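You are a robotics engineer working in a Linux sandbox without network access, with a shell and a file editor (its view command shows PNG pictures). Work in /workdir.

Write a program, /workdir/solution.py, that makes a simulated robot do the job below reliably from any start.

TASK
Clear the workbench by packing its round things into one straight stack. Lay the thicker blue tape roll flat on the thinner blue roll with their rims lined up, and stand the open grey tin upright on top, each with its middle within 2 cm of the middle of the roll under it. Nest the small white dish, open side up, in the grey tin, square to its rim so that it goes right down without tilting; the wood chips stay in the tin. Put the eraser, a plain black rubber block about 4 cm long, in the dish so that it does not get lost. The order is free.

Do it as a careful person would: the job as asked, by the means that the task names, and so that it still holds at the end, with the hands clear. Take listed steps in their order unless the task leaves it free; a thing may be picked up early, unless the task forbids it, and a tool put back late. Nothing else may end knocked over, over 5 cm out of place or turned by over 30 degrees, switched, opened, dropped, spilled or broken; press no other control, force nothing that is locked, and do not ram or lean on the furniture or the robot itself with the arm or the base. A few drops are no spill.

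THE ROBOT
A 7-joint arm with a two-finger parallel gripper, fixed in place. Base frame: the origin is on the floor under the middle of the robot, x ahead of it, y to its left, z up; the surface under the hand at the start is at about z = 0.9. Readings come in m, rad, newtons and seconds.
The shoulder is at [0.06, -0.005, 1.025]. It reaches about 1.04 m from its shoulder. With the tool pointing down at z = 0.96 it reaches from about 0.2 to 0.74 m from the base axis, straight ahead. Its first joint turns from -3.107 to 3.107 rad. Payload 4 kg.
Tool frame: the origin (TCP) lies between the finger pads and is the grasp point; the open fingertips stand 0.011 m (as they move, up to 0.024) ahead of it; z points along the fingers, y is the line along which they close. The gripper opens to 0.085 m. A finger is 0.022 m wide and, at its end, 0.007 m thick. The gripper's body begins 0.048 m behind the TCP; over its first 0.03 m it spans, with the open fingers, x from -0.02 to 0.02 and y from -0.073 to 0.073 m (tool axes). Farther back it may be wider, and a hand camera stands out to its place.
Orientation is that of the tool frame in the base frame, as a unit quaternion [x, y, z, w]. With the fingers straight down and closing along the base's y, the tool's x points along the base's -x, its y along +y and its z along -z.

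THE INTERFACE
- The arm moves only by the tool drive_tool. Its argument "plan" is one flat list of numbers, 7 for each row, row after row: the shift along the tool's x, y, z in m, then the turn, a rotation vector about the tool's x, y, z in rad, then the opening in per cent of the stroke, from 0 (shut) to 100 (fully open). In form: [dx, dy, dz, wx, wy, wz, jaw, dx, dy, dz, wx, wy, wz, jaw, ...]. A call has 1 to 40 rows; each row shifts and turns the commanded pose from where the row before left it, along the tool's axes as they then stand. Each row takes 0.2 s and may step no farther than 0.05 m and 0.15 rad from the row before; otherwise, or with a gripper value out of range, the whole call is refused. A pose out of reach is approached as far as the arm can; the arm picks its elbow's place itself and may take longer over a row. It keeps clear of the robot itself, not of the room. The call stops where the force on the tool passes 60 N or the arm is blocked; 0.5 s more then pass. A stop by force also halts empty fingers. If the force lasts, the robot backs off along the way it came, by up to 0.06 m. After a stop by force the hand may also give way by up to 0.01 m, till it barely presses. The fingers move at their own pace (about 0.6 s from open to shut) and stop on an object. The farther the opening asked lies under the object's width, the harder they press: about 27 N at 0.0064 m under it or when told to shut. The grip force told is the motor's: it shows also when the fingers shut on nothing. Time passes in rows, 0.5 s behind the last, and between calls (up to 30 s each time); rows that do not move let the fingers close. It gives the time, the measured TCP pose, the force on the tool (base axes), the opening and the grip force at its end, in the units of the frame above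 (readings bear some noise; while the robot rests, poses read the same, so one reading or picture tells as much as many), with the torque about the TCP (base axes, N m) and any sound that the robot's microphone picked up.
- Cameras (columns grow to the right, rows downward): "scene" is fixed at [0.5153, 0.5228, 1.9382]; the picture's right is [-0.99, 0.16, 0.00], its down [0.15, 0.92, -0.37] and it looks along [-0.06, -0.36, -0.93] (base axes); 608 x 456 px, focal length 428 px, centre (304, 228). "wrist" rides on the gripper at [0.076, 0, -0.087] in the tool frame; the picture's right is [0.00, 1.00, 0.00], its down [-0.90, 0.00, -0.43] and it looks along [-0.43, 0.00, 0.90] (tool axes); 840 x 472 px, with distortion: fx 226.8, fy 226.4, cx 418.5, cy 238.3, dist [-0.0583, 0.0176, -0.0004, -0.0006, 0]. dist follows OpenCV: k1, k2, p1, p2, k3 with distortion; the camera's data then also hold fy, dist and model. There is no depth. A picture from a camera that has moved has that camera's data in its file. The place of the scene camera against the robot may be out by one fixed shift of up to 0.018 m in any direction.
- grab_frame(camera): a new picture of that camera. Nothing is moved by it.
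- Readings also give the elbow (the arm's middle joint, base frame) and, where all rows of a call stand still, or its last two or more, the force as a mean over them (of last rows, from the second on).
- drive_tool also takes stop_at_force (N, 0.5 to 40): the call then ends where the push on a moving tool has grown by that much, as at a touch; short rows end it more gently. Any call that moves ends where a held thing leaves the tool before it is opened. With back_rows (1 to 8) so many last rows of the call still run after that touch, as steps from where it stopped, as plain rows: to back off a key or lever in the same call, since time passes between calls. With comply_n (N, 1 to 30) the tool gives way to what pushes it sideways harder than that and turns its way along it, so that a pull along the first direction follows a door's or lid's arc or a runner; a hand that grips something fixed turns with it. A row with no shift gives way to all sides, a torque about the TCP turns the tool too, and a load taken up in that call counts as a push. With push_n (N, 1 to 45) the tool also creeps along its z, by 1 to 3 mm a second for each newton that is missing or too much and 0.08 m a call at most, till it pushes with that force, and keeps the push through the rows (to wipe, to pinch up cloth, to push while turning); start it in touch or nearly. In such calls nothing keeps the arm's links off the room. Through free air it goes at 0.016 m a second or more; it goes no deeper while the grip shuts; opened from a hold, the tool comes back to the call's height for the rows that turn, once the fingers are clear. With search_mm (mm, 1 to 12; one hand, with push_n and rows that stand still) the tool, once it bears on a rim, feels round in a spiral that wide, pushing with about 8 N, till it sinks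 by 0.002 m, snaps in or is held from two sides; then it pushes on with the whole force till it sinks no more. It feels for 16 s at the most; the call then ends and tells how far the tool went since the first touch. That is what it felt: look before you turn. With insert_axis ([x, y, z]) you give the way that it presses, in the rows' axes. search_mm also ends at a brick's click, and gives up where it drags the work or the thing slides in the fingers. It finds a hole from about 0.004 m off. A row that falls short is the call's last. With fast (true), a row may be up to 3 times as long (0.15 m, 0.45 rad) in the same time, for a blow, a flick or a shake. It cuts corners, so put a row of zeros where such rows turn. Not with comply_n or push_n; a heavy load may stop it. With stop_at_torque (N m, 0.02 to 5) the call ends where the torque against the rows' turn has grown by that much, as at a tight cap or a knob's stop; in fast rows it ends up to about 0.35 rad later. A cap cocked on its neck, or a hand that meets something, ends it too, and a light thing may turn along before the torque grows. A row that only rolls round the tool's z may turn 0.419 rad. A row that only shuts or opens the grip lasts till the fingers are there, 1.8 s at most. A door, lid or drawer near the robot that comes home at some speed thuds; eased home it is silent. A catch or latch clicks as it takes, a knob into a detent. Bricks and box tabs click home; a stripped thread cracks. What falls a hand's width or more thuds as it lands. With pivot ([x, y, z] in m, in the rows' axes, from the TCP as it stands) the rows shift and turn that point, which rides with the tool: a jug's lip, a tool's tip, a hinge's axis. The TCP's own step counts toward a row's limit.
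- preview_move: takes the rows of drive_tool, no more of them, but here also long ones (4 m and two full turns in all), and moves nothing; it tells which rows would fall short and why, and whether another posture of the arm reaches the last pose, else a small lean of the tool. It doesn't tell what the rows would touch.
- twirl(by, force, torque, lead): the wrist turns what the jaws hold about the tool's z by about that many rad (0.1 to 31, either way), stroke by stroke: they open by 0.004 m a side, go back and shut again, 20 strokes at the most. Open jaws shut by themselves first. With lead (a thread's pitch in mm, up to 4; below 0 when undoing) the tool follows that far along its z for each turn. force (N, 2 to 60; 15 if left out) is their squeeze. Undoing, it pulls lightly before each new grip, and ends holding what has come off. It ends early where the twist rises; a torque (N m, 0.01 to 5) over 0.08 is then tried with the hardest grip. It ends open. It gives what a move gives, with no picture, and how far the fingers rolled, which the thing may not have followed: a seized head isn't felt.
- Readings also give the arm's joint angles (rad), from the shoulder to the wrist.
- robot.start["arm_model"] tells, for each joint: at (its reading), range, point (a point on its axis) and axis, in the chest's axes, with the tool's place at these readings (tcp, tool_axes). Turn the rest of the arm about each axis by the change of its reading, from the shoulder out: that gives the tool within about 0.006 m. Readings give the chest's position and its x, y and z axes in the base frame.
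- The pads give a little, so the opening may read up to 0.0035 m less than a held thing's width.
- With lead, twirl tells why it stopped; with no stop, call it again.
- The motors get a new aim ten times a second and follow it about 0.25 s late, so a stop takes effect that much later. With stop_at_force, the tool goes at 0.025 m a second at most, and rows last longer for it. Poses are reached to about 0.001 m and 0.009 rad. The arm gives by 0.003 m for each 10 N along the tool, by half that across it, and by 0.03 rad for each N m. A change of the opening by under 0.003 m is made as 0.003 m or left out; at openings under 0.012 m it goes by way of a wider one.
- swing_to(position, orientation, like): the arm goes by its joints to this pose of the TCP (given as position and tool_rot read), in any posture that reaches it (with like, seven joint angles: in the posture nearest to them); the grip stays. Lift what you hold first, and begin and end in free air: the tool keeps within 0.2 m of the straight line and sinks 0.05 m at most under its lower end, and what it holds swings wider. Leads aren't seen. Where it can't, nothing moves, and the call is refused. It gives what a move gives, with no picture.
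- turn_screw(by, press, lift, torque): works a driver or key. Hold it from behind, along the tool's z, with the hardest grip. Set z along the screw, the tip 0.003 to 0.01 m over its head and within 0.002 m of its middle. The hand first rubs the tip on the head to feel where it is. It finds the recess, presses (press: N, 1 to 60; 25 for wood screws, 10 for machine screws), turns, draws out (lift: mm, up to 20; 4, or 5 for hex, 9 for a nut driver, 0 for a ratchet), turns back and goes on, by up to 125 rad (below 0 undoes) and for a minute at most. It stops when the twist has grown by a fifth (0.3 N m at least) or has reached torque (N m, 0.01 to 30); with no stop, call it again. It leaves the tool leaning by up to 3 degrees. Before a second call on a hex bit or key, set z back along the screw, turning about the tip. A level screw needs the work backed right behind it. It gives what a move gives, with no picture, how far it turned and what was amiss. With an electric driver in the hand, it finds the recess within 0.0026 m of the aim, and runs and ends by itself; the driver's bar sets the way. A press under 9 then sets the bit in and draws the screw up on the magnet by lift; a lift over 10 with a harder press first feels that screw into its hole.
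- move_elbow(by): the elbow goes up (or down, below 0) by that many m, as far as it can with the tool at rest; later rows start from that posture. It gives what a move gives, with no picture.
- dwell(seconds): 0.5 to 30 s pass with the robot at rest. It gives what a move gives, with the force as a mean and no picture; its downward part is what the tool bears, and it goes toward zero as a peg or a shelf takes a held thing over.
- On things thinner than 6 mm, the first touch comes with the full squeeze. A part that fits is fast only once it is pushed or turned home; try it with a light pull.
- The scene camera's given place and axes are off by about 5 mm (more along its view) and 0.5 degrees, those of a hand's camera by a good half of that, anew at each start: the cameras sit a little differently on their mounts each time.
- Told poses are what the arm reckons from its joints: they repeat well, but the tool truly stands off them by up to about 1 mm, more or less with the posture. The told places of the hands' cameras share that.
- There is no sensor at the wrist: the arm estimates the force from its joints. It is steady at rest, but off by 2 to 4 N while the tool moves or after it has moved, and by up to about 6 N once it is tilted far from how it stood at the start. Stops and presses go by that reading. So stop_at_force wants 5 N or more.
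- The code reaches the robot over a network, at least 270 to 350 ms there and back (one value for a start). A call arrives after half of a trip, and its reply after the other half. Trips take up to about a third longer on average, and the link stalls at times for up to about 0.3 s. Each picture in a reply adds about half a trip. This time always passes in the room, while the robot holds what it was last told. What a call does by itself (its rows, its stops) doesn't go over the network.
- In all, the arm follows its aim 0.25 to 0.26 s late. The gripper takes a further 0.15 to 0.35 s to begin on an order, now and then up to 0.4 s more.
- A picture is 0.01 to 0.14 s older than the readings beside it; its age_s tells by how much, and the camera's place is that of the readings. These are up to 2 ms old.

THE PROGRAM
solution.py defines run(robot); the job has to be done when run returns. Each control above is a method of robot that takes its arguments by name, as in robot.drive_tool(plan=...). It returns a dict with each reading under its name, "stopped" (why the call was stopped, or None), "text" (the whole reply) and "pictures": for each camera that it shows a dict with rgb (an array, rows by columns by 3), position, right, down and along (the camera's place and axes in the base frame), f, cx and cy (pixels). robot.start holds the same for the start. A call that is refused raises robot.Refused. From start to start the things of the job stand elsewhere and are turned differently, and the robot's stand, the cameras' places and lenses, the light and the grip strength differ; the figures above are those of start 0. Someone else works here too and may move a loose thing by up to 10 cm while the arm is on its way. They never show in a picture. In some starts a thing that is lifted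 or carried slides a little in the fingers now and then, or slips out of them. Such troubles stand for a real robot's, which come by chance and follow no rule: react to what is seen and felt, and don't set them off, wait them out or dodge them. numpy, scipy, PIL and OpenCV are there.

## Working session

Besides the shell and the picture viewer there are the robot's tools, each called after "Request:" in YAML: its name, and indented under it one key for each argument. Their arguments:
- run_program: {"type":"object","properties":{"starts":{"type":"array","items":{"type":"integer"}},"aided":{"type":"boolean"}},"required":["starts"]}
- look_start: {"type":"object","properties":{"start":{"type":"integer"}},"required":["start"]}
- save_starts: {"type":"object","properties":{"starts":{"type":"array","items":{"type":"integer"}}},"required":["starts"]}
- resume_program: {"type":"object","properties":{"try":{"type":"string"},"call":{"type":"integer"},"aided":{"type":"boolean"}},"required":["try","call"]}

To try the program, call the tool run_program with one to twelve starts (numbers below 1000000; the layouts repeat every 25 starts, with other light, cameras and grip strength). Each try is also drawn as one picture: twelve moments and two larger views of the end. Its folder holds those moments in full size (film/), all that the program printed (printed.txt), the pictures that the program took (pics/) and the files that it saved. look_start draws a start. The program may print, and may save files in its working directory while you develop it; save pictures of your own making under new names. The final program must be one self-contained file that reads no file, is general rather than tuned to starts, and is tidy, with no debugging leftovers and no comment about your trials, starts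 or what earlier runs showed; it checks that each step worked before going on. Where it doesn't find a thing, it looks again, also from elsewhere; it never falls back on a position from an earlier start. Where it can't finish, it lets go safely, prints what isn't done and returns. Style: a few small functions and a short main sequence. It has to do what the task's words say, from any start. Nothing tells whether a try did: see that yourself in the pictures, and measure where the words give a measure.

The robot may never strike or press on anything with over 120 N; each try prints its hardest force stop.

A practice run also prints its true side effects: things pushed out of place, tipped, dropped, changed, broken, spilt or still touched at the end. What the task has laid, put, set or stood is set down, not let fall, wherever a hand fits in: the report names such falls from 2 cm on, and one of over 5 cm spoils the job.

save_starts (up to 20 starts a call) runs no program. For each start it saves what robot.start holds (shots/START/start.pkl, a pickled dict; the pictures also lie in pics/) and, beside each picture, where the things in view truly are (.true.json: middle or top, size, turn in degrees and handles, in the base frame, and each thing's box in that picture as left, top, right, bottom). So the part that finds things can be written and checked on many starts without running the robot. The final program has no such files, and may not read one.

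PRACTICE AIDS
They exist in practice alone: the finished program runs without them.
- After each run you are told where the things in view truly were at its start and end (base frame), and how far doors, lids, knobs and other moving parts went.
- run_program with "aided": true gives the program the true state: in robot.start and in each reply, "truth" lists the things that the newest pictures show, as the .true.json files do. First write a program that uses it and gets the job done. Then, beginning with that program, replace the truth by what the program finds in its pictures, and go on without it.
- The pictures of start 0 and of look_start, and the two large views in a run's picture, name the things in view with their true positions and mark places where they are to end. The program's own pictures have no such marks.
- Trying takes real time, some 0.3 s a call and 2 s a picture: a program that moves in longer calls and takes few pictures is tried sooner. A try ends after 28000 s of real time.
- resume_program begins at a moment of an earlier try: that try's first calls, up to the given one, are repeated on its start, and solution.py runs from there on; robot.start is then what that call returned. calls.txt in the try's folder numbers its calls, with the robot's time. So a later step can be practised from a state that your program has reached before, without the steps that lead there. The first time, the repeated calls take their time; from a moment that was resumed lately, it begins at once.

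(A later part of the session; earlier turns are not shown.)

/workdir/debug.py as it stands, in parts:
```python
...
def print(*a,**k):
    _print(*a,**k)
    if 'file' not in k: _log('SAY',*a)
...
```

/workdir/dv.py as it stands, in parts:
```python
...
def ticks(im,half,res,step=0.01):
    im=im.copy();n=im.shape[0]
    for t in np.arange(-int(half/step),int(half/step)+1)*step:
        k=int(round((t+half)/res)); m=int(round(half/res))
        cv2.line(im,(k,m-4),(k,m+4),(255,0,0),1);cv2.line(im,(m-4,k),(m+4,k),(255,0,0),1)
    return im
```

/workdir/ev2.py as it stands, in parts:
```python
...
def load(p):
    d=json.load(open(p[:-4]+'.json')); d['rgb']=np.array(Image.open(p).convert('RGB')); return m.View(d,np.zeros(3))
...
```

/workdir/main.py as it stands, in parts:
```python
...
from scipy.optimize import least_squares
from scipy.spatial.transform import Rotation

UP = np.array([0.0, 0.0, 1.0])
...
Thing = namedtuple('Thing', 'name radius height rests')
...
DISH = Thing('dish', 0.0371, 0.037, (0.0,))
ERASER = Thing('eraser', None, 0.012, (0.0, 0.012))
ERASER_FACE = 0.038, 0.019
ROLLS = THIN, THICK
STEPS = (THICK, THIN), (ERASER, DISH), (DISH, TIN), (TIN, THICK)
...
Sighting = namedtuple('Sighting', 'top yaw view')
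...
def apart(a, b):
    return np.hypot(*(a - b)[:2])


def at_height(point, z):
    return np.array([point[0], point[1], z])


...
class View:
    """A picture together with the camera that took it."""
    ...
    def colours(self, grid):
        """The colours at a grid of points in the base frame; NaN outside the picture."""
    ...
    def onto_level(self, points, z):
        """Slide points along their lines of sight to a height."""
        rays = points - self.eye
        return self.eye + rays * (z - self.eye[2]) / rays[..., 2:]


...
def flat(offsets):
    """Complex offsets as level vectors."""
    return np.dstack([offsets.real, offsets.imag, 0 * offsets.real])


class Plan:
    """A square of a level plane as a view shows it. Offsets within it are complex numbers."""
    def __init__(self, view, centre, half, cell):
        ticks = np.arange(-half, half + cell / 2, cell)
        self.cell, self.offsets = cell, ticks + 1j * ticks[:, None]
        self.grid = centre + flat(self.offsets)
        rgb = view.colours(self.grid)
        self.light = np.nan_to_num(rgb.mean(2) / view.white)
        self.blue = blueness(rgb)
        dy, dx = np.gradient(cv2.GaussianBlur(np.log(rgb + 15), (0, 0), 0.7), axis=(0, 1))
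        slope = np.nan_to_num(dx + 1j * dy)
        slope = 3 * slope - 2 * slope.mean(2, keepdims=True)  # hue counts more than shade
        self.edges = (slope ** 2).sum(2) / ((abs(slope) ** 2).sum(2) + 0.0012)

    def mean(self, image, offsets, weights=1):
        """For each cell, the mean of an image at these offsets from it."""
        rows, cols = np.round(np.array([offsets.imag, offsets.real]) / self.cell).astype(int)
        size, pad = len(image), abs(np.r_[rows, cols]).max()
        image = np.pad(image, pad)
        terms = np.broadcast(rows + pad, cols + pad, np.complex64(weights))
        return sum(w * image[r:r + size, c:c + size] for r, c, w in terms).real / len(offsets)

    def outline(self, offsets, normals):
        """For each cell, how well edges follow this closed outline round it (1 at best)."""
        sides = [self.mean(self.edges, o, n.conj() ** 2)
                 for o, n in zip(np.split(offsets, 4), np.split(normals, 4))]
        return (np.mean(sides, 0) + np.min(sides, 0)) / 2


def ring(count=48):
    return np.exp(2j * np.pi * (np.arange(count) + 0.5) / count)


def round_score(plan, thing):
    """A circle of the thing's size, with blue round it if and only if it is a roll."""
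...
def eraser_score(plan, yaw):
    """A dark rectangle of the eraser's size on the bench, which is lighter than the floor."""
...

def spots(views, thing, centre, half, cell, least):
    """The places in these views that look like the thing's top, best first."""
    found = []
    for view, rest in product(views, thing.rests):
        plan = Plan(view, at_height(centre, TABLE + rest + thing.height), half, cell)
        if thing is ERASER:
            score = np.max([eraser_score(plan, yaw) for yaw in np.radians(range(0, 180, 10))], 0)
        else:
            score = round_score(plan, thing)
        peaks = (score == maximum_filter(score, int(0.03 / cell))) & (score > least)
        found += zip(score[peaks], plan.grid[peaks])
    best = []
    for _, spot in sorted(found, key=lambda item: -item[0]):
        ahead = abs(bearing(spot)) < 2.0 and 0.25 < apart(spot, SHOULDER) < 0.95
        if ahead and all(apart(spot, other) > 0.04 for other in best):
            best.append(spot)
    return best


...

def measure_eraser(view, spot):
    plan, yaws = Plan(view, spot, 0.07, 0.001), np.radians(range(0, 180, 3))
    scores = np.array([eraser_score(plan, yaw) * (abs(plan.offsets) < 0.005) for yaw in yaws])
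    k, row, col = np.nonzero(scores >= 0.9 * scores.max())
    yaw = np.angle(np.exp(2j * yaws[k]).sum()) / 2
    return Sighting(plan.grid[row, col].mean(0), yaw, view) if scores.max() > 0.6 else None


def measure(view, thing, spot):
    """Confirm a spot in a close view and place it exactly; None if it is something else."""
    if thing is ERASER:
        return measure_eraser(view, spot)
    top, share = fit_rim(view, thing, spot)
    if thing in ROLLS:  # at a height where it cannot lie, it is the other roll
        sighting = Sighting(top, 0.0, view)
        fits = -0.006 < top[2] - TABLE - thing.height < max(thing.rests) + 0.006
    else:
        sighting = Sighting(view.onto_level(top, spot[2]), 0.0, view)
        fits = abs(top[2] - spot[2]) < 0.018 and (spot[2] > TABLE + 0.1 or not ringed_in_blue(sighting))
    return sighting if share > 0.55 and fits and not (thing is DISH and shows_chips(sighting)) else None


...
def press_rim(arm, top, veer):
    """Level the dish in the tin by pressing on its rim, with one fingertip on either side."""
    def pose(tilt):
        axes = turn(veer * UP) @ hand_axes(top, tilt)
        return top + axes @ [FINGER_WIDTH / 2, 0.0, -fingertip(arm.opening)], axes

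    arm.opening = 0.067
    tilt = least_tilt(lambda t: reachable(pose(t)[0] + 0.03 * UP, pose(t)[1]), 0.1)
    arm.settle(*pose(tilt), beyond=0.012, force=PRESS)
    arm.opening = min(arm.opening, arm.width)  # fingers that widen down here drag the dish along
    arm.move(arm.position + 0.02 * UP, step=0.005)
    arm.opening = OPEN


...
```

```bash
cd /workdir && sed -i 's/    arm.opening = min(arm.opening, arm.width)  # fingers that widen down here drag the dish along/    arm.opening = arm.width  # fingers that move down here drag the dish along/' main.py && python3 - <<'E'
import glob,json,numpy as np,main as m
from PIL import Image
ims=[]
for d,c,n0 in (('runs/030_start138',[0.55,0.111,0.93],84),('runs/022_start100',[0.582,-0.135,0.93],79)):
    calls=[l.split() for l in open(d+'/calls.txt') if l[0].isdigit()]
    k=sum(1 for l in calls if l[3]=='grab_frame' and int(l[0])<=n0)
    files=sorted(glob.glob(d+'/pics/*.png'),key=lambda f:int(f.split('/')[-1].split('_')[0]))[2+k:]
    row=[]
    for f in files[:14]:
        j=json.load(open(f[:-4]+'.json')); j['rgb']=np.array(Image.open(f).convert('RGB')); v=m.View(j)
        if np.linalg.norm(v.eye-c)>0.35 and 'scene' not in f or len(row)>=4: continue
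        p=m.Plan(v,np.array(c),0.075,0.0005)
        row.append(np.nan_to_num(v.colours(p.grid))[::-1].astype('uint8')); print(f,(v.eye-c).round(3))
    while len(row)<4: row.append(0*row[0])
    ims.append(np.hstack(row))
Image.fromarray(np.vstack(ims)).save('/tmp/lying.png')
E
grep -h '"white oil dish"' -A12 shots/0/pics/*wrist.true.json | head -30 | tr -d '\n ' | cut -c1-400; python3 -c "
import json
r=[json.loads(l) for l in open('/workdir/runs/030_start138/pics.jsonl')][-1]['truth']; print(r['dish'],r['eraser'])"
```

```text
runs/030_start138/pics/108_wrist.png [ 0.234 -0.098  0.203]
runs/030_start138/pics/110_wrist.png [ 0.01  -0.047  0.197]
runs/030_start138/pics/113_wrist.png [ 0.009 -0.046  0.294]
runs/030_start138/pics/115_wrist.png [-0.134 -0.077  0.197]
runs/022_start100/pics/101_wrist.png [0.082 0.05  0.197]
runs/022_start100/pics/103_wrist.png [0.037 0.174 0.197]
runs/022_start100/pics/106_wrist.png [0.037 0.174 0.294]
runs/022_start100/pics/108_wrist.png [0.002 0.002 0.198]
{"time_s":0.0,"things":[{"name":"bluemaskingtaperoll","centre":[0.48,0.37,0.971],"size":[0.104,0.104,0.048],"yaw":-45.0,"tilt":0,"foot_top_z":[0.946,0.995],"box":[528,218,621,299]},{"name":"maskingtape","centre":[0.699,0.198,0.912],"size":[0.112,0.112,0.025],"yaw":42.0,"tilt":0,"foot_top_z":[0.9,0.925],"box":[414,311,470,359]},{"name":"scraptin","centre":[0.664,-0.084,0.93],"size":[0.08,0.078,0.06
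{'name': 'white oil dish', 'centre': [0.55, 0.111, 0.93], 'size': [0.074, 0.072, 0.037], 'yaw': 6.0, 'tilt': 73, 'foot_top_z': [0.877, 0.983]} {'name': 'black eraser', 'centre': [0.551, 0.105, 0.924], 'size': [0.04, 0.02, 0.012], 'yaw': -163.0, 'tilt': 78, 'foot_top_z': [0.911, 0.937]}
```

View /tmp/lying.png

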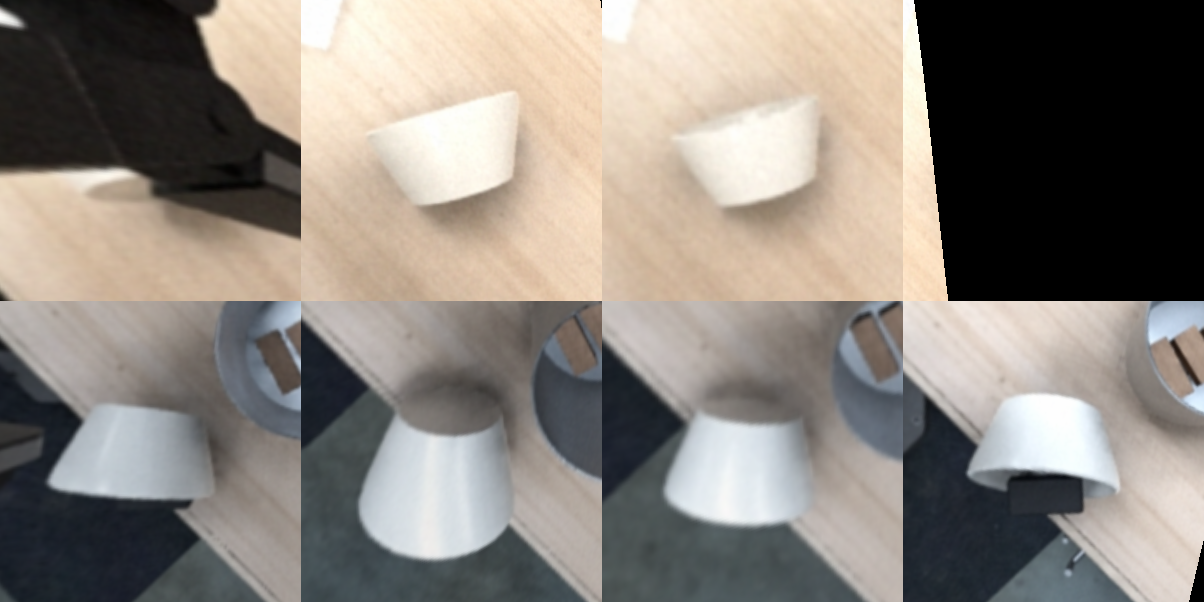

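```bash
cd /workdir && cp main.py main_v2.py && python3 - <<'E'
s=open('main.py').read()
def rep(a,b):
    global s
    assert s.count(a)==1,a
    s=s.replace(a,b)
rep("from scipy.spatial.transform import Rotation\n","from scipy.spatial import ConvexHull\nfrom scipy.spatial.transform import Rotation\n")
rep("""ERASER_FACE = 0.038, 0.019
""","""FALLEN = Thing('fallen dish', None, 0.03, (0.0,))  # on its side; the height is that of its middle
ERASER_FACE = 0.038, 0.019
DISH_FOOT = 0.0257  # radius
""")
rep("""        self.cell, self.offsets = cell, ticks + 1j * ticks[:, None]
""","""        self.view, self.centre, self.cell = view, centre, cell
        self.offsets = ticks + 1j * ticks[:, None]
""")
rep('''def spots(views,''','''def fallen_score(plan, yaw):
    """The outline of the dish on its side, with its mouth towards yaw, and light within it."""
    rims = np.r_[flat(DISH.radius * ring())[0] + DISH.height * UP, flat(DISH_FOOT * ring())[0]]
    lying = Rotation.from_euler('ZY', [yaw, np.arctan2(DISH.height, DISH.radius - DISH_FOOT)])
    points = plan.view.onto_level(plan.centre + lying.apply(rims - rims.mean(0)), plan.centre[2]) - plan.centre
    corners = points[ConvexHull(points[:, :2]).vertices] @ [1, 1j, 0]
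    way = abs(corners - np.roll(corners, 1)).cumsum()
    offsets = np.interp(np.arange(48) / 48 * way[-1], way, corners, period=way[-1])
    normals = 1j * np.exp(1j * np.angle(np.roll(offsets, 1) - np.roll(offsets, -1)))
    return plan.outline(offsets, normals) * plan.mean(plan.light > 0.6, 0.6 * offsets[::4])


def turned_scores(plan, thing, step):
    """For a thing that is not round: yaws so many degrees apart, and the scores at each."""
    score, span = (eraser_score, 180) if thing is ERASER else (fallen_score, 360)
    yaws = np.radians(range(0, span, step))
    return yaws, np.array([score(plan, yaw) for yaw in yaws])


def spots(views,''')
rep('''        if thing is ERASER:
            score = np.max([eraser_score(plan, yaw) for yaw in np.radians(range(0, 180, 10))], 0)
        else:
            score = round_score(plan, thing)
''','''        score = round_score(plan, thing) if thing.radius else turned_scores(plan, thing, 10)[1].max(0)
''')
a=s.index("def measure_eraser");b=s.index("def measure(view")
s=s[:a]+'''def measure_turned(view, thing, spot):
    plan, folds = Plan(view, spot, 0.07, 0.001), 2 if thing is ERASER else 1
    yaws, scores = turned_scores(plan, thing, 3)
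    scores *= abs(plan.offsets) < 0.005
    k, row, col = np.nonzero(scores >= 0.9 * scores.max())
    yaw = np.angle(np.exp(1j * folds * yaws[k]).sum()) / folds
    return Sighting(plan.grid[row, col].mean(0), yaw, view) if scores.max() > 0.6 else None


'''+s[b:]
rep('''    if thing is ERASER:
        return measure_eraser(view, spot)
''','''    if not thing.radius:
        return measure_turned(view, thing, spot)
''')
open('main.py','w').write(s)
E
cat > ev3.py <<'E'
import glob,json,numpy as np,main as m,sys
from PIL import Image
from scipy.ndimage import maximum_filter
def load(p):
    d=json.load(open(p[:-4]+'.json')); d['rgb']=np.array(Image.open(p).convert('RGB')); return m.View(d)
for d,c,fs in (('runs/030_start138',[0.55,0.111,0.93],[110,113,115]),('runs/022_start100',[0.582,-0.135,0.93],[101,103,106,108])):
    c=np.array(c)
    files=[d+'/pics/%d_wrist.png'%k for k in fs]+sorted(glob.glob(d+'/pics/*scene.png'),key=lambda f:int(f.split('/')[-1].split('_')[0]))[-2:]
    for f in files:
        v=load(f); sc='scene' in f
        cen=m.at_height(m.SHOULDER+[0.4,0,0] if sc else v.eye,0.93)
        for half,cell in ([(0.9,0.0025)] if sc else [(0.25,0.0025),(0.15,0.0015)]):
            p=m.Plan(v,cen,half,cell); y,S=m.turned_scores(p,m.FALLEN,10); s=S.max(0)
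            near=np.linalg.norm(p.grid-c,axis=2)<0.03
            if not near.any(): continue
            k=np.unravel_index((s*near).argmax(),s.shape)
            far=np.linalg.norm(p.grid-c,axis=2)>0.05
            pk=(s==maximum_filter(s,12))&far
            print(f[5:],cell,'off %.2f'%m.apart(v.eye,c),'true %.2f'%s[k],((p.grid[k]-c)*1000).round()[:2],'yaw',np.degrees(y[S[:,k[0],k[1]].argmax()]).round(),'others',np.sort(s[pk])[::-1][:3].round(2))
E
python3 ev3.py
```

```text
030_start138/pics/110_wrist.png 0.0025 off 0.05 true 0.61 [2. 1.] yaw 110.0 others [0.39 0.39 0.31]
030_start138/pics/110_wrist.png 0.0015 off 0.05 true 0.57 [ 2. -3.] yaw 110.0 others [0.28 0.21 0.19]
030_start138/pics/113_wrist.png 0.0025 off 0.05 true 0.66 [ 2. -1.] yaw 110.0 others [0.36 0.34 0.3 ]
030_start138/pics/113_wrist.png 0.0015 off 0.05 true 0.49 [ 3. -4.] yaw 110.0 others [0.22 0.21 0.2 ]
030_start138/pics/115_wrist.png 0.0025 off 0.15 true 0.00 [-384. -327.] yaw 0.0 others [0.33 0.3  0.18]
030_start138/pics/115_wrist.png 0.0015 off 0.15 true 0.00 [-284. -227.] yaw 0.0 others [0.28 0.19 0.19]
030_start138/pics/740_scene.png 0.0025 off 0.22 true 0.48 [-8. 14.] yaw 90.0 others [0.72 0.56 0.45]
030_start138/pics/800_scene.png 0.0025 off 0.22 true 0.53 [-15.  11.] yaw 100.0 others [0.72 0.56 0.48]
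022_start100/pics/101_wrist.png 0.0025 off 0.10 true 0.64 [-10.  -3.] yaw 260.0 others [0.53 0.23 0.23]
022_start100/pics/101_wrist.png 0.0015 off 0.10 true 0.62 [-9. -3.] yaw 260.0 others [0.41 0.2  0.2 ]
022_start100/pics/103_wrist.png 0.0025 off 0.18 true 0.59 [-10. -24.] yaw 50.0 others [0.42 0.39 0.38]
022_start100/pics/103_wrist.png 0.0015 off 0.18 true 0.02 [-5. 28.] yaw 230.0 others [0.24 0.23 0.16]
022_start100/pics/106_wrist.png 0.0025 off 0.18 true 0.81 [ -8. -11.] yaw 270.0 others [0.44 0.41 0.32]
022_start100/pics/106_wrist.png 0.0015 off 0.18 true 0.02 [ 7. 29.] yaw 140.0 others [0.29 0.28 0.23]
022_start100/pics/108_wrist.png 0.0025 off 0.00 true 0.37 [-3.  2.] yaw 260.0 others [0.26 0.24 0.2 ]
022_start100/pics/108_wrist.png 0.0015 off 0.00 true 0.31 [-5.  2.] yaw 270.0 others [0.31 0.24 0.2 ]
022_start100/pics/785_scene.png 0.0025 off 0.19 true 0.55 [-12.   2.] yaw 270.0 others [0.51 0.48 0.47]
022_start100/pics/851_scene.png 0.0025 off 0.19 true 0.57 [-10.   5.] yaw 270.0 others [0.54 0.51 0.47]
```

```bash
cd /workdir && ls && wc -l main.py main_v2.py debug.py && cat main.py
```

```text
aided.py
base_exp.py
brief.sh
debug.py
det.py
dishrep.py
ds.py
dv.py
ev.py
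ev2.py
ev3.py
evrep.py
exp.py
main.py
main_v1.py
main_v2.py
mont.py
pics
press.py
runs
shots
show.sh
solution.py
start0
summ.sh
t1.py
t2.py
t3.py
tab.py
v
vis.py
z1.py
z2.py
  646 main.py
  625 main_v2.py
   76 debug.py
 1347 total
"""Stack the tape rolls and the tin, with the dish in the tin and the eraser in the dish."""
from collections import namedtuple
from contextlib import suppress
from itertools import product

import cv2
import numpy as np
from scipy.ndimage import maximum_filter
from scipy.optimize import least_squares
from scipy.spatial import ConvexHull
from scipy.spatial.transform import Rotation

UP = np.array([0.0, 0.0, 1.0])
SHOULDER = np.array([0.06, -0.005, 1.025])
CAMERA = np.array([0.076, 0.0, -0.087])  # the wrist camera, in tool axes
HAND_LENGTH = 0.31  # wrist to TCP
ARM_LENGTH = 0.715  # shoulder to wrist, with the elbow still a little bent
OPEN = 0.085
FINGER_WIDTH = 0.022
TABLE = 0.9
TRAVEL = TABLE + 0.14  # TCP height at which hand and load pass over the bench
TOUCH, PRESS = 6, 15  # N
MAX_ATTEMPTS = 15

# radius: of the circle that shows best from above (on a roll, where tape meets core)
# rests: heights over the table at which the thing's foot is looked for
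Thing = namedtuple('Thing', 'name radius height rests')
THIN = Thing('thin roll', 0.0415, 0.025, (0.0,))
THICK = Thing('thick roll', 0.0391, 0.048, (0.0, 0.012, 0.024, 0.036, 0.048, 0.06))
TIN = Thing('tin', 0.039, 0.06, (0.0, THIN.height + THICK.height))
DISH = Thing('dish', 0.0371, 0.037, (0.0,))
ERASER = Thing('eraser', None, 0.012, (0.0, 0.012))
FALLEN = Thing('fallen dish', None, 0.03, (0.0,))  # on its side; the height is that of its middle
ERASER_FACE = 0.038, 0.019
DISH_FOOT = 0.0257  # radius
ROLLS = THIN, THICK
STEPS = (THICK, THIN), (ERASER, DISH), (DISH, TIN), (TIN, THICK)

# approach, width, release: openings before, during and after the hold
# aside, depth: where the pads meet the thing, from the middle of its top
# bite: how far the fingertips reach past that point
# sink: how far the foot goes below the top of what receives it
# leeway: how much too early it may touch there, for having shifted in the fingers
Grip = namedtuple('Grip', 'approach width release aside depth bite sink leeway')
GRIPS = {
    THICK: Grip(0.045, 0.017, 0.04, 0.0432, 0.012, 0.016, 0.0, 0.018),
    TIN: Grip(OPEN, 0.079, OPEN, 0.0, 0.012, 0.013, 0.0, 0.009),
    DISH: Grip(OPEN, 0.073, OPEN, 0.0, 0.001, 0.014, 0.022, 0.009),
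    ERASER: Grip(0.034, 0.019, 0.025, 0.0, 0.006, 0.004, 0.031, 0.015),
}

Sighting = namedtuple('Sighting', 'top yaw view')
Load = namedtuple('Load', 'thing width foot origin')  # foot: in tool axes; origin: the pose of the grip


class Setback(Exception):
    """A step went wrong; the bench has to be looked at anew."""


# ---------------------------------------------------------------- geometry

def apart(a, b):
    return np.hypot(*(a - b)[:2])


def at_height(point, z):
    return np.array([point[0], point[1], z])


def bearing(point):
    return np.arctan2(point[1] - SHOULDER[1], point[0] - SHOULDER[0])


def polar(angle, distance, z):
    return at_height(SHOULDER + distance * np.array([np.cos(angle), np.sin(angle), 0.0]), z)


def turn(rotation_vector):
    return Rotation.from_rotvec(rotation_vector).as_matrix()


def turn_between(first, second):
    """The rotation vector, in the first axes, that leads to the second."""
    return Rotation.from_matrix(first.T @ second).as_rotvec()


def hand_axes(point, tilt=0.0, roll=0.0):
    """Fingers down and leaning away from the robot; unrolled, the camera is on the far side."""
    return Rotation.from_euler('ZYX', [bearing(point), -tilt, np.pi]).as_matrix() @ turn(roll * UP)


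def reachable(position, axes):
    return np.linalg.norm(position - HAND_LENGTH * axes[:, 2] - SHOULDER) < ARM_LENGTH


def least_tilt(works, start=0.0):
    for tilt in np.arange(start, 1.1, 0.02):
        if works(tilt):
            return tilt
    raise Setback('out of reach')


def fingertip(opening):
    """How far the fingertips stand ahead of the TCP."""
    return np.sqrt(0.0571 ** 2 - (opening / 2 - 0.0055) ** 2) - 0.0325


# ---------------------------------------------------------------- pictures

class View:
    """A picture together with the camera that took it."""

    def __init__(self, picture, shift=(0.0, 0.0, 0.0)):
        self.picture = picture
        self.rgb = cv2.GaussianBlur(np.asarray(picture['rgb'], np.float32), (0, 0), 0.6)
        self.axes = np.array([picture[key] for key in ('right', 'down', 'along')]).T
        self.eye = np.array(picture['position']) + self.axes @ shift
        self.white = np.percentile(self.rgb, 90)

    def colours(self, grid):
        """The colours at a grid of points in the base frame; NaN outside the picture."""
        pic, rays = self.picture, (grid - self.eye) @ self.axes
        x, y = np.moveaxis(rays[..., :2] / np.maximum(rays[..., 2:], 0.01), -1, 0)
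        k1, k2, p1, p2 = pic.get('dist', [0] * 4)[:4]
        rr = x * x + y * y
        gain = 1 + k1 * rr + k2 * rr * rr
        u = (x * gain + 2 * p1 * x * y + p2 * (rr + 2 * x * x)) * pic['f'] + pic['cx']
        v = (y * gain + 2 * p2 * x * y + p1 * (rr + 2 * y * y)) * pic.get('fy', pic['f']) + pic['cy']
        return cv2.remap(self.rgb, u.astype(np.float32), v.astype(np.float32), cv2.INTER_LINEAR,
                         borderValue=(np.nan,) * 3)

    def onto_level(self, points, z):
        """Slide points along their lines of sight to a height."""
        rays = points - self.eye
        return self.eye + rays * (z - self.eye[2]) / rays[..., 2:]


def blueness(rgb):
    return np.nan_to_num((rgb[..., 2] - rgb[..., 0]) / (rgb[..., 2] + rgb[..., 0] + 20))


def flat(offsets):
    """Complex offsets as level vectors."""
    return np.dstack([offsets.real, offsets.imag, 0 * offsets.real])


class Plan:
    """A square of a level plane as a view shows it. Offsets within it are complex numbers."""

    def __init__(self, view, centre, half, cell):
        ticks = np.arange(-half, half + cell / 2, cell)
        self.view, self.centre, self.cell = view, centre, cell
        self.offsets = ticks + 1j * ticks[:, None]
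        self.grid = centre + flat(self.offsets)
        rgb = view.colours(self.grid)
        self.light = np.nan_to_num(rgb.mean(2) / view.white)
        self.blue = blueness(rgb)
        dy, dx = np.gradient(cv2.GaussianBlur(np.log(rgb + 15), (0, 0), 0.7), axis=(0, 1))
        slope = np.nan_to_num(dx + 1j * dy)
        slope = 3 * slope - 2 * slope.mean(2, keepdims=True)  # hue counts more than shade
        self.edges = (slope ** 2).sum(2) / ((abs(slope) ** 2).sum(2) + 0.0012)

    def mean(self, image, offsets, weights=1):
        """For each cell, the mean of an image at these offsets from it."""
        rows, cols = np.round(np.array([offsets.imag, offsets.real]) / self.cell).astype(int)
        size, pad = len(image), abs(np.r_[rows, cols]).max()
        image = np.pad(image, pad)
        terms = np.broadcast(rows + pad, cols + pad, np.complex64(weights))
        return sum(w * image[r:r + size, c:c + size] for r, c, w in terms).real / len(offsets)

    def outline(self, offsets, normals):
        """For each cell, how well edges follow this closed outline round it (1 at best)."""
        sides = [self.mean(self.edges, o, n.conj() ** 2)
                 for o, n in zip(np.split(offsets, 4), np.split(normals, 4))]
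        return (np.mean(sides, 0) + np.min(sides, 0)) / 2


def ring(count=48):
    return np.exp(2j * np.pi * (np.arange(count) + 0.5) / count)


def round_score(plan, thing):
    """A circle of the thing's size, with blue round it if and only if it is a roll."""
    core, inner, fringe, outer = (plan.mean(plan.blue, size * thing.radius * ring(16))
                                  for size in (0.45, 0.82, 1.17, 1.5))
    if thing in ROLLS:
        coloured = fringe - inner > 0.2
    else:
        coloured = np.max([inner, fringe, outer], 0) - core < 0.27
    return plan.outline(thing.radius * ring(), ring()) * coloured


def eraser_score(plan, yaw):
    """A dark rectangle of the eraser's size on the bench, which is lighter than the floor."""
    normals = np.repeat([1, 1j, -1, -1j], 8)
    square = normals * (1 + 1j * np.tile(np.linspace(-0.8, 0.8, 8), 4))
    spin = np.exp(1j * yaw)
    offsets = (square.real * ERASER_FACE[0] + 1j * square.imag * ERASER_FACE[1]) / 2 * spin
    dark = plan.mean(plan.light > 0.42, 0.7 * offsets[::2]) < 0.1
    on_bench = np.minimum(plan.mean(np.minimum(plan.light, 0.5), 0.06 * ring(12)) / 0.4, 1)
    return plan.outline(offsets, normals * spin) * dark * on_bench ** 2


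def fallen_score(plan, yaw):
    """The outline of the dish on its side, with its mouth towards yaw, and light within it."""
    rims = np.r_[flat(DISH.radius * ring())[0] + DISH.height * UP, flat(DISH_FOOT * ring())[0]]
    lying = Rotation.from_euler('ZY', [yaw, np.arctan2(DISH.height, DISH.radius - DISH_FOOT)])
    points = plan.view.onto_level(plan.centre + lying.apply(rims - rims.mean(0)), plan.centre[2]) - plan.centre
    corners = points[ConvexHull(points[:, :2]).vertices] @ [1, 1j, 0]
    way = abs(corners - np.roll(corners, 1)).cumsum()
    offsets = np.interp(np.arange(48) / 48 * way[-1], way, corners, period=way[-1])
    normals = 1j * np.exp(1j * np.angle(np.roll(offsets, 1) - np.roll(offsets, -1)))
    return plan.outline(offsets, normals) * plan.mean(plan.light > 0.6, 0.6 * offsets[::4])


def turned_scores(plan, thing, step):
    """For a thing that is not round: yaws so many degrees apart, and the scores at each."""
    score, span = (eraser_score, 180) if thing is ERASER else (fallen_score, 360)
    yaws = np.radians(range(0, span, step))
    return yaws, np.array([score(plan, yaw) for yaw in yaws])


def spots(views, thing, centre, half, cell, least):
    """The places in these views that look like the thing's top, best first."""
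    found = []
    for view, rest in product(views, thing.rests):
        plan = Plan(view, at_height(centre, TABLE + rest + thing.height), half, cell)
        score = round_score(plan, thing) if thing.radius else turned_scores(plan, thing, 10)[1].max(0)
        peaks = (score == maximum_filter(score, int(0.03 / cell))) & (score > least)
        found += zip(score[peaks], plan.grid[peaks])
    best = []
    for _, spot in sorted(found, key=lambda item: -item[0]):
        ahead = abs(bearing(spot)) < 2.0 and 0.25 < apart(spot, SHOULDER) < 0.95
        if ahead and all(apart(spot, other) > 0.04 for other in best):
            best.append(spot)
    return best


def edge_points(view, thing, top, reach):
    """The strongest edge on each spoke of the thing's circle, within reach of it."""
    grid = top + flat((thing.radius + np.arange(-reach, reach, 0.0002)) * ring(120)[:, None])
    slope = np.nan_to_num(np.gradient(view.colours(grid), axis=1))
    if thing in ROLLS:
        strength = slope[..., 2] - slope[..., 0]
    else:
        strength = np.linalg.norm(3 * slope - 2 * slope.mean(2, keepdims=True), axis=2)
    best = strength.argmax(1)
    clear = (best > 0) & (best < grid.shape[1] - 1) & (strength.max(1) > 0.4)
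    return grid[np.arange(len(grid)), best][clear]


def fit_rim(view, thing, top):
    """Fit the thing's circle to a view: its middle, and the share of it that fits."""
    def misfit(shift):
        middle = top + shift
        return np.linalg.norm(view.onto_level(points, middle[2]) - middle, axis=1) - thing.radius

    shift = np.zeros(3)
    for reach in (0.012 if thing in ROLLS else 0.005, 0.004, 0.002, 0.0012):
        points = edge_points(view, thing, top + shift, reach)
        shift = least_squares(lambda x: np.r_[misfit(x), 0.05 * x], shift, loss='cauchy',
                              f_scale=0.0005, x_scale=0.001).x
    return top + shift, np.sum(abs(misfit(shift)) < 0.0007) / 120


def measure_turned(view, thing, spot):
    plan, folds = Plan(view, spot, 0.07, 0.001), 2 if thing is ERASER else 1
    yaws, scores = turned_scores(plan, thing, 3)
    scores *= abs(plan.offsets) < 0.005
    k, row, col = np.nonzero(scores >= 0.9 * scores.max())
    yaw = np.angle(np.exp(1j * folds * yaws[k]).sum()) / folds
    return Sighting(plan.grid[row, col].mean(0), yaw, view) if scores.max() > 0.6 else None


def measure(view, thing, spot):
    """Confirm a spot in a close view and place it exactly; None if it is something else."""
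    if not thing.radius:
        return measure_turned(view, thing, spot)
    top, share = fit_rim(view, thing, spot)
    if thing in ROLLS:  # at a height where it cannot lie, it is the other roll
        sighting = Sighting(top, 0.0, view)
        fits = -0.006 < top[2] - TABLE - thing.height < max(thing.rests) + 0.006
    else:
        sighting = Sighting(view.onto_level(top, spot[2]), 0.0, view)
        fits = abs(top[2] - spot[2]) < 0.018 and (spot[2] > TABLE + 0.1 or not ringed_in_blue(sighting))
    return sighting if share > 0.55 and fits and not (thing is DISH and shows_chips(sighting)) else None


def ringed_in_blue(sighting):
    spokes = sighting.top + flat(np.arange(0.02, 0.08, 0.002) * ring(24)[:, None])
    bluest = blueness(sighting.view.colours(spokes)).max(1)
    return np.mean(bluest > np.median(inside(sighting)[1]) + 0.25) > 0.6


def inside(sighting):
    """Lightness and blueness of what lies within the rim of the dish or the tin."""
    plan = Plan(sighting.view, sighting.top, 0.03, 0.001)
    disc = abs(plan.offsets) < 0.03
    return plan.light[disc], plan.blue[disc]


def shows_chips(sighting):
    light, blue = inside(sighting)
    return np.mean((blue < np.median(blue) - 0.1) & (light > 0.45 * np.median(light))) > 0.06


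def shows_eraser(sighting):
    light, _ = inside(sighting)
    return np.mean(light < 0.45 * np.median(light)) > 0.04


# ---------------------------------------------------------------- the arm

class Arm:
    """Moves the tool in base coordinates and keeps track of what it holds."""

    def __init__(self, robot):
        self.robot, self.opening, self.load = robot, OPEN, None
        self.camera_shift, self.clearance = np.zeros(3), TRAVEL
        self.take_pose(robot.start)

    def take_pose(self, reply):
        self.position = np.array(reply['position'])
        self.axes = Rotation.from_quat(reply['tool_rot']).as_matrix()
        self.width = reply['gripper_width']

    def keeps_level(self):
        return self.load is not None and self.load.thing is not ERASER

    def unfold(self):
        """Swing into the plain elbow-up posture, in which no joint is near its end."""
        for aside, distance in ((0.0, 0.35), (0.0, 0.45), (0.5, 0.35), (-0.5, 0.35)):
            position = polar(bearing(self.position) + aside, distance, TABLE + 0.35)
            with suppress(self.robot.Refused):
                self.take_pose(self.robot.swing_to(
                    position=position.tolist(),
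                    orientation=Rotation.from_matrix(hand_axes(position)).as_quat().tolist(),
                    like=[bearing(position), 0.0, 0.0, 1.5, 0.0, 1.6, 0.0]))
                return

    def rows(self, position, axes, step):
        """A plan that goes round the robot's axis, so it neither cuts in nor winds the wrist."""
        ends = np.array([[bearing(p), apart(p, SHOULDER), p[2]] for p in (self.position, position)])
        swing, outward, rise = ends[1] - ends[0]
        twist = turn_between(turn(swing * UP) @ self.axes, axes)
        length = np.linalg.norm([swing * ends[:, 1].max(), outward, rise])
        count = int(min(40, 1 + max(length / step, (abs(swing) + np.linalg.norm(twist)) / 0.14)))
        plan, here, facing = [], self.position, self.axes
        for part in np.arange(1, count + 1) / count:
            there = polar(*(ends[0] + part * (ends[1] - ends[0])))
            turned = turn(part * swing * UP) @ self.axes @ turn(part * twist)
            plan += [*facing.T @ (there - here), *turn_between(facing, turned), 100 * (self.opening / OPEN)]
            here, facing = there, turned
        return [float(value) for value in plan]

    def drive(self, plan, guard):
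        """Run a plan, check that the load is still there, and tell what stopped it, if anything."""
        try:
            reply = self.robot.drive_tool(plan=plan, **guard)
        except self.robot.Refused as refusal:
            raise Setback(str(refusal)) from refusal
        self.take_pose(reply)
        if self.load and abs(self.width - self.load.width) > 0.005:
            name, self.load = self.load.thing.name, None
            raise Setback(f'the {name} slipped out of the fingers')
        return reply['stopped']

    def move(self, position, axes=None, step=0.04, **guard):
        """Go to a pose; with a guard, tell whether a touch ended the move."""
        axes = self.axes if axes is None else axes
        for _ in range(2):
            stopped = self.drive(self.rows(position, axes, step), guard)
            miss = np.linalg.norm(self.position - position)
            if guard and (stopped or miss > 0.007):
                return True
            if stopped:
                raise Setback(stopped)
            if miss < 0.003:  # the next rows start from the commanded pose, not the measured one
                self.position, self.axes = position, axes
            if miss < 0.007:
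                return False
        raise Setback('the arm fell short')

    def set_fingers(self, opening):
        self.opening = opening
        self.move(self.position)

    def within_reach(self, position, axes):
        """This pose, leaned as far as the reach demands and the load allows."""
        sideways = hand_axes(position)[:, 1]
        tilt = least_tilt(lambda t: reachable(position, turn(t * sideways) @ axes))
        if self.keeps_level() and tilt > 0.05:
            raise Setback(f'cannot carry the {self.load.thing.name} that far')
        return position, turn(tilt * sideways) @ axes

    def travel(self, position, axes):
        """Go above a pose, over the top of everything on the bench."""
        if self.position[2] < self.clearance - 0.003:
            self.move(*self.within_reach(at_height(self.position, self.clearance), self.axes), step=0.02)
        self.move(*self.within_reach(at_height(position, max(position[2], self.clearance)), axes))

    def withdraw(self):
        home = polar(bearing(self.position), 0.45, TABLE + 0.3)
        self.travel(home, hand_axes(home))

    def settle(self, position, axes, beyond, force=TOUCH):
        """Come down on a pose until something touches, and tell how high above it that was."""
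        self.travel(position + 0.03 * UP, axes)
        touched = self.move(position + 0.02 * UP, axes, step=0.004, stop_at_force=TOUCH)
        touched = touched or self.move(position - beyond * UP, step=0.003, stop_at_force=force)
        return self.position[2] - position[2] if touched else -np.inf

    def facing(self, point):
        """The present axes, swung round the robot towards a point."""
        return turn((bearing(point) - bearing(self.position)) * UP) @ self.axes

    def picture(self, camera):
        return self.robot.grab_frame(camera=camera)['pictures'][camera]

    def look_at(self, point, height=0.08, tilt=0.0, roll=0.0):
        """Picture a point from above, along the fingers, so that they hide none of it."""
        def pose(axes):
            beside = point - axes @ CAMERA
            z = max(self.clearance, point[2] + height)
            return beside + axes[:, 2] * (z - beside[2]) / axes[2, 2], axes

        if self.keeps_level():
            axes = self.facing(point)
        else:
            tilt = least_tilt(lambda t: reachable(*pose(hand_axes(point, t, roll))), tilt)
            axes = hand_axes(point, tilt, roll)
        self.travel(*pose(axes))
        return View(self.picture('wrist'), self.camera_shift)


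# ---------------------------------------------------------------- finding things

class Bench:
    """What has been seen where."""

    def __init__(self, arm):
        self.arm, self.seen, self.doubted = arm, {}, set()
        self.overview = View(arm.robot.start['pictures']['scene'])  # shows what the arm hides later

    def taken(self, spot, thing):
        return any(apart(spot, seen.top) < 0.04 for other, seen in self.seen.items() if other is not thing)

    def likely(self, thing, centre, half, *views):
        """The best few spots in wide views; those where something else stands come last."""
        found = spots(views, thing, centre, half, 0.0025, 0.35)[:3 * len(views)]
        return sorted(found, key=lambda spot: self.taken(spot, thing))

    def guesses(self, thing):
        """Where the thing was, then what a higher look, the scene camera and a sweep suggest."""
        if thing in self.seen:
            last = self.seen[thing].top
            yield last
            yield from self.likely(thing, last, 0.25, self.arm.look_at(last, 0.2))
        scene = View(self.arm.picture('scene'))
        yield from self.likely(thing, SHOULDER + [0.4, 0, 0], 0.9, scene, self.overview)
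        for angle in (0.0, 0.7, 1.4, -0.7, -1.4):
            middle = polar(angle, 0.65, TABLE)
            yield from self.likely(thing, middle, 0.4, self.arm.look_at(middle, 0.27, 0.3))

    def inspect(self, thing, guess):
        for _ in range(3):
            view = self.arm.look_at(guess)
            found = spots([view], thing, guess, 0.15, 0.0015, 0.5)
            if not found:
                return None
            if np.linalg.norm(found[0] - guess) < 0.02:
                return measure(view, thing, found[0])
            guess = found[0]
        return None

    def find(self, thing):
        """Look for a thing now; the hand ends above it."""
        for guess in self.guesses(thing):
            sighting = self.inspect(thing, guess)
            if sighting and not (thing is ERASER and self.taken(sighting.top, thing)):
                self.seen[thing] = sighting
                self.doubted.discard(thing)
                return sighting
        raise Setback(f'cannot find the {thing.name}')

    def recall(self, thing):
        return self.seen[thing] if thing in self.seen and thing not in self.doubted else self.find(thing)


def calibrate(arm, bench):
    """Shift the wrist camera so that views of the thick roll from all sides agree."""
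    guess = bench.find(THICK).top
    views = [arm.look_at(guess, tilt=tilt, roll=roll)
             for tilt, roll in ((0, -1.4), (0, 0), (0, 1.4), (0.6, 0))]
    tops = np.concatenate([fit_rim(view, THICK, guess)[0] for view in views])
    system = np.vstack([np.c_[np.eye(3), -view.axes] for view in views])
    solution = np.linalg.lstsq(system, tops, rcond=None)[0]
    bench.doubted |= set(ROLLS)
    if abs(system @ solution - tops).max() > 0.002 or abs(solution[3:]).max() > 0.011:
        bench.seen[THIN] = bench.seen.pop(THICK)  # it may be the other roll, so try the others first
        raise Setback('the views of the thick roll do not agree')
    arm.camera_shift = solution[3:]


# ---------------------------------------------------------------- handling things

def grip_pose(thing, sighting, tilt):
    grip, roll = GRIPS[thing], 0.0
    if thing is ERASER:
        roll = (bearing(sighting.top) - sighting.yaw + np.pi / 2) % np.pi - np.pi / 2
    axes = hand_axes(sighting.top, tilt, roll)
    offset = [0.0, grip.aside, grip.bite - fingertip(grip.width)]
    return sighting.top - grip.depth * UP + axes @ offset, axes


def pick(arm, thing, sighting, destination):
    """Take a thing, with the hand leaning just enough to bring it level to its destination."""
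    def works(tilt):
        if thing is ERASER:  # it need not stay level
            position, axes = grip_pose(thing, sighting, tilt)
            return reachable(position + 0.03 * UP, axes)
        poses = [grip_pose(thing, end, tilt) for end in (sighting, destination)]
        return all(reachable(at_height(position, TRAVEL + 0.015), axes) for position, axes in poses)

    grip = GRIPS[thing]
    position, axes = grip_pose(thing, sighting, least_tilt(works))
    arm.opening = grip.approach
    doubt = 0.012 if thing is ERASER else 0.0  # its height is felt, with the fingertips beside it
    if arm.settle(position, axes, doubt) > doubt + 0.004:
        raise Setback(f'a finger came down on the {thing.name}')
    foot = axes.T @ (sighting.top - thing.height * UP - position)
    if thing is ERASER:
        position, foot = arm.position + 0.002 * UP, (fingertip(grip.width) + 0.001) * UP
        arm.move(position)
    arm.set_fingers(max(grip.width - 0.013, 0.0))
    if abs(arm.width - grip.width) > 0.005:
        arm.set_fingers(grip.approach)
        raise Setback(f'the fingers missed the {thing.name}')
    arm.load = Load(thing, arm.width, foot, (position, axes))
    if thing is TIN:
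        arm.clearance = TRAVEL
    arm.move(position + 0.025 * UP, step=0.01)


def let_go(arm):
    thing = arm.load.thing
    if thing is ERASER:  # the dish is narrowest at its floor, where opening fingers would wedge
        arm.move(arm.position + 0.004 * UP)
    if thing is TIN:  # on the stack it is the tallest thing on the bench
        arm.clearance = max(TRAVEL, arm.position[2] + 0.07)
    arm.load = None
    arm.set_fingers(GRIPS[thing].release)
    arm.move(*arm.within_reach(arm.position + 0.035 * UP, arm.axes), step=0.01)


def put_back(arm):
    arm.settle(*arm.load.origin, 0.012)
    let_go(arm)


def lower_onto(arm, point):
    """Lower the load's foot onto a point, and tell whether it came to bear where it should."""
    thing, axes = arm.load.thing, arm.facing(point)
    if thing is ERASER:
        axes = arm.within_reach(point + 0.04 * UP, hand_axes(point))[1]
    if thing is TIN:  # it is barely wider than the roll's hole: a little aside, its edge cannot drop in
        point = point + 0.006 * axes[:, 1]
    position = point - GRIPS[thing].sink * UP - axes @ arm.load.foot
    return -np.inf < arm.settle(position, axes, 0.012) < GRIPS[thing].leeway


def press_rim(arm, top, veer):
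    """Level the dish in the tin by pressing on its rim, with one fingertip on either side."""
    def pose(tilt):
        axes = turn(veer * UP) @ hand_axes(top, tilt)
        return top + axes @ [FINGER_WIDTH / 2, 0.0, -fingertip(arm.opening)], axes

    arm.opening = 0.067
    tilt = least_tilt(lambda t: reachable(pose(t)[0] + 0.03 * UP, pose(t)[1]), 0.1)
    arm.settle(*pose(tilt), beyond=0.012, force=PRESS)
    arm.opening = arm.width  # fingers that move down here drag the dish along
    arm.move(arm.position + 0.02 * UP, step=0.005)
    arm.opening = OPEN


def transfer(arm, bench, thing, onto):
    destination = bench.recall(onto)
    source = bench.find(thing)
    bench.doubted |= {thing, onto} - {THIN}
    pick(arm, thing, source, destination)
    destination = bench.find(onto)
    if not lower_onto(arm, destination.top):
        raise Setback(f'the {thing.name} did not come to rest on the {onto.name}')
    let_go(arm)
    if thing is DISH:
        for veer in (-0.75, 0.75):
            press_rim(arm, bench.find(TIN).top, veer)
    bench.seen[thing] = source._replace(top=destination.top + (thing.height - GRIPS[thing].sink) * UP)
    bench.doubted |= {onto} - set(ROLLS)


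def steps_left(bench, slack):
    """What remains to be done, as the bench looks now; the rolls may be out of line by slack."""
    thin, thick = bench.recall(THIN).top, bench.recall(THICK).top
    if apart(thick, thin) > slack or abs(thick[2] - thin[2] - THICK.height) > 0.007:
        return STEPS
    tin = bench.recall(TIN)
    if shows_chips(tin):
        return STEPS[2:] if shows_eraser(bench.recall(DISH)) else STEPS[1:]
    if not shows_eraser(tin):
        return (ERASER, TIN), (TIN, THICK)
    return STEPS[3:] if apart(tin.top, thick) > 0.014 else ()


def recover(arm):
    """Set down what is still held and get clear of the bench."""
    with suppress(Setback):
        if arm.load:
            put_back(arm)
    with suppress(Setback):
        if arm.load:
            let_go(arm)
        arm.withdraw()
        arm.unfold()


def run(robot):
    arm = Arm(robot)
    bench = Bench(arm)
    arm.unfold()
    steps = STEPS
    for attempt in range(MAX_ATTEMPTS):
        try:
            if not arm.camera_shift.any():
                calibrate(arm, bench)
            steps = steps_left(bench, 0.004 + 0.001 * attempt)
            if not steps:
                break
            transfer(arm, bench, *steps[0])
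        except Setback as trouble:
            print('Setback:', trouble)
            recover(arm)
    with suppress(Setback):
        arm.withdraw()
    undone = ', '.join(f'{thing.name} to {onto.name}' for thing, onto in steps)
    print(f'Not done: {undone}.' if steps else 'Done.')
```

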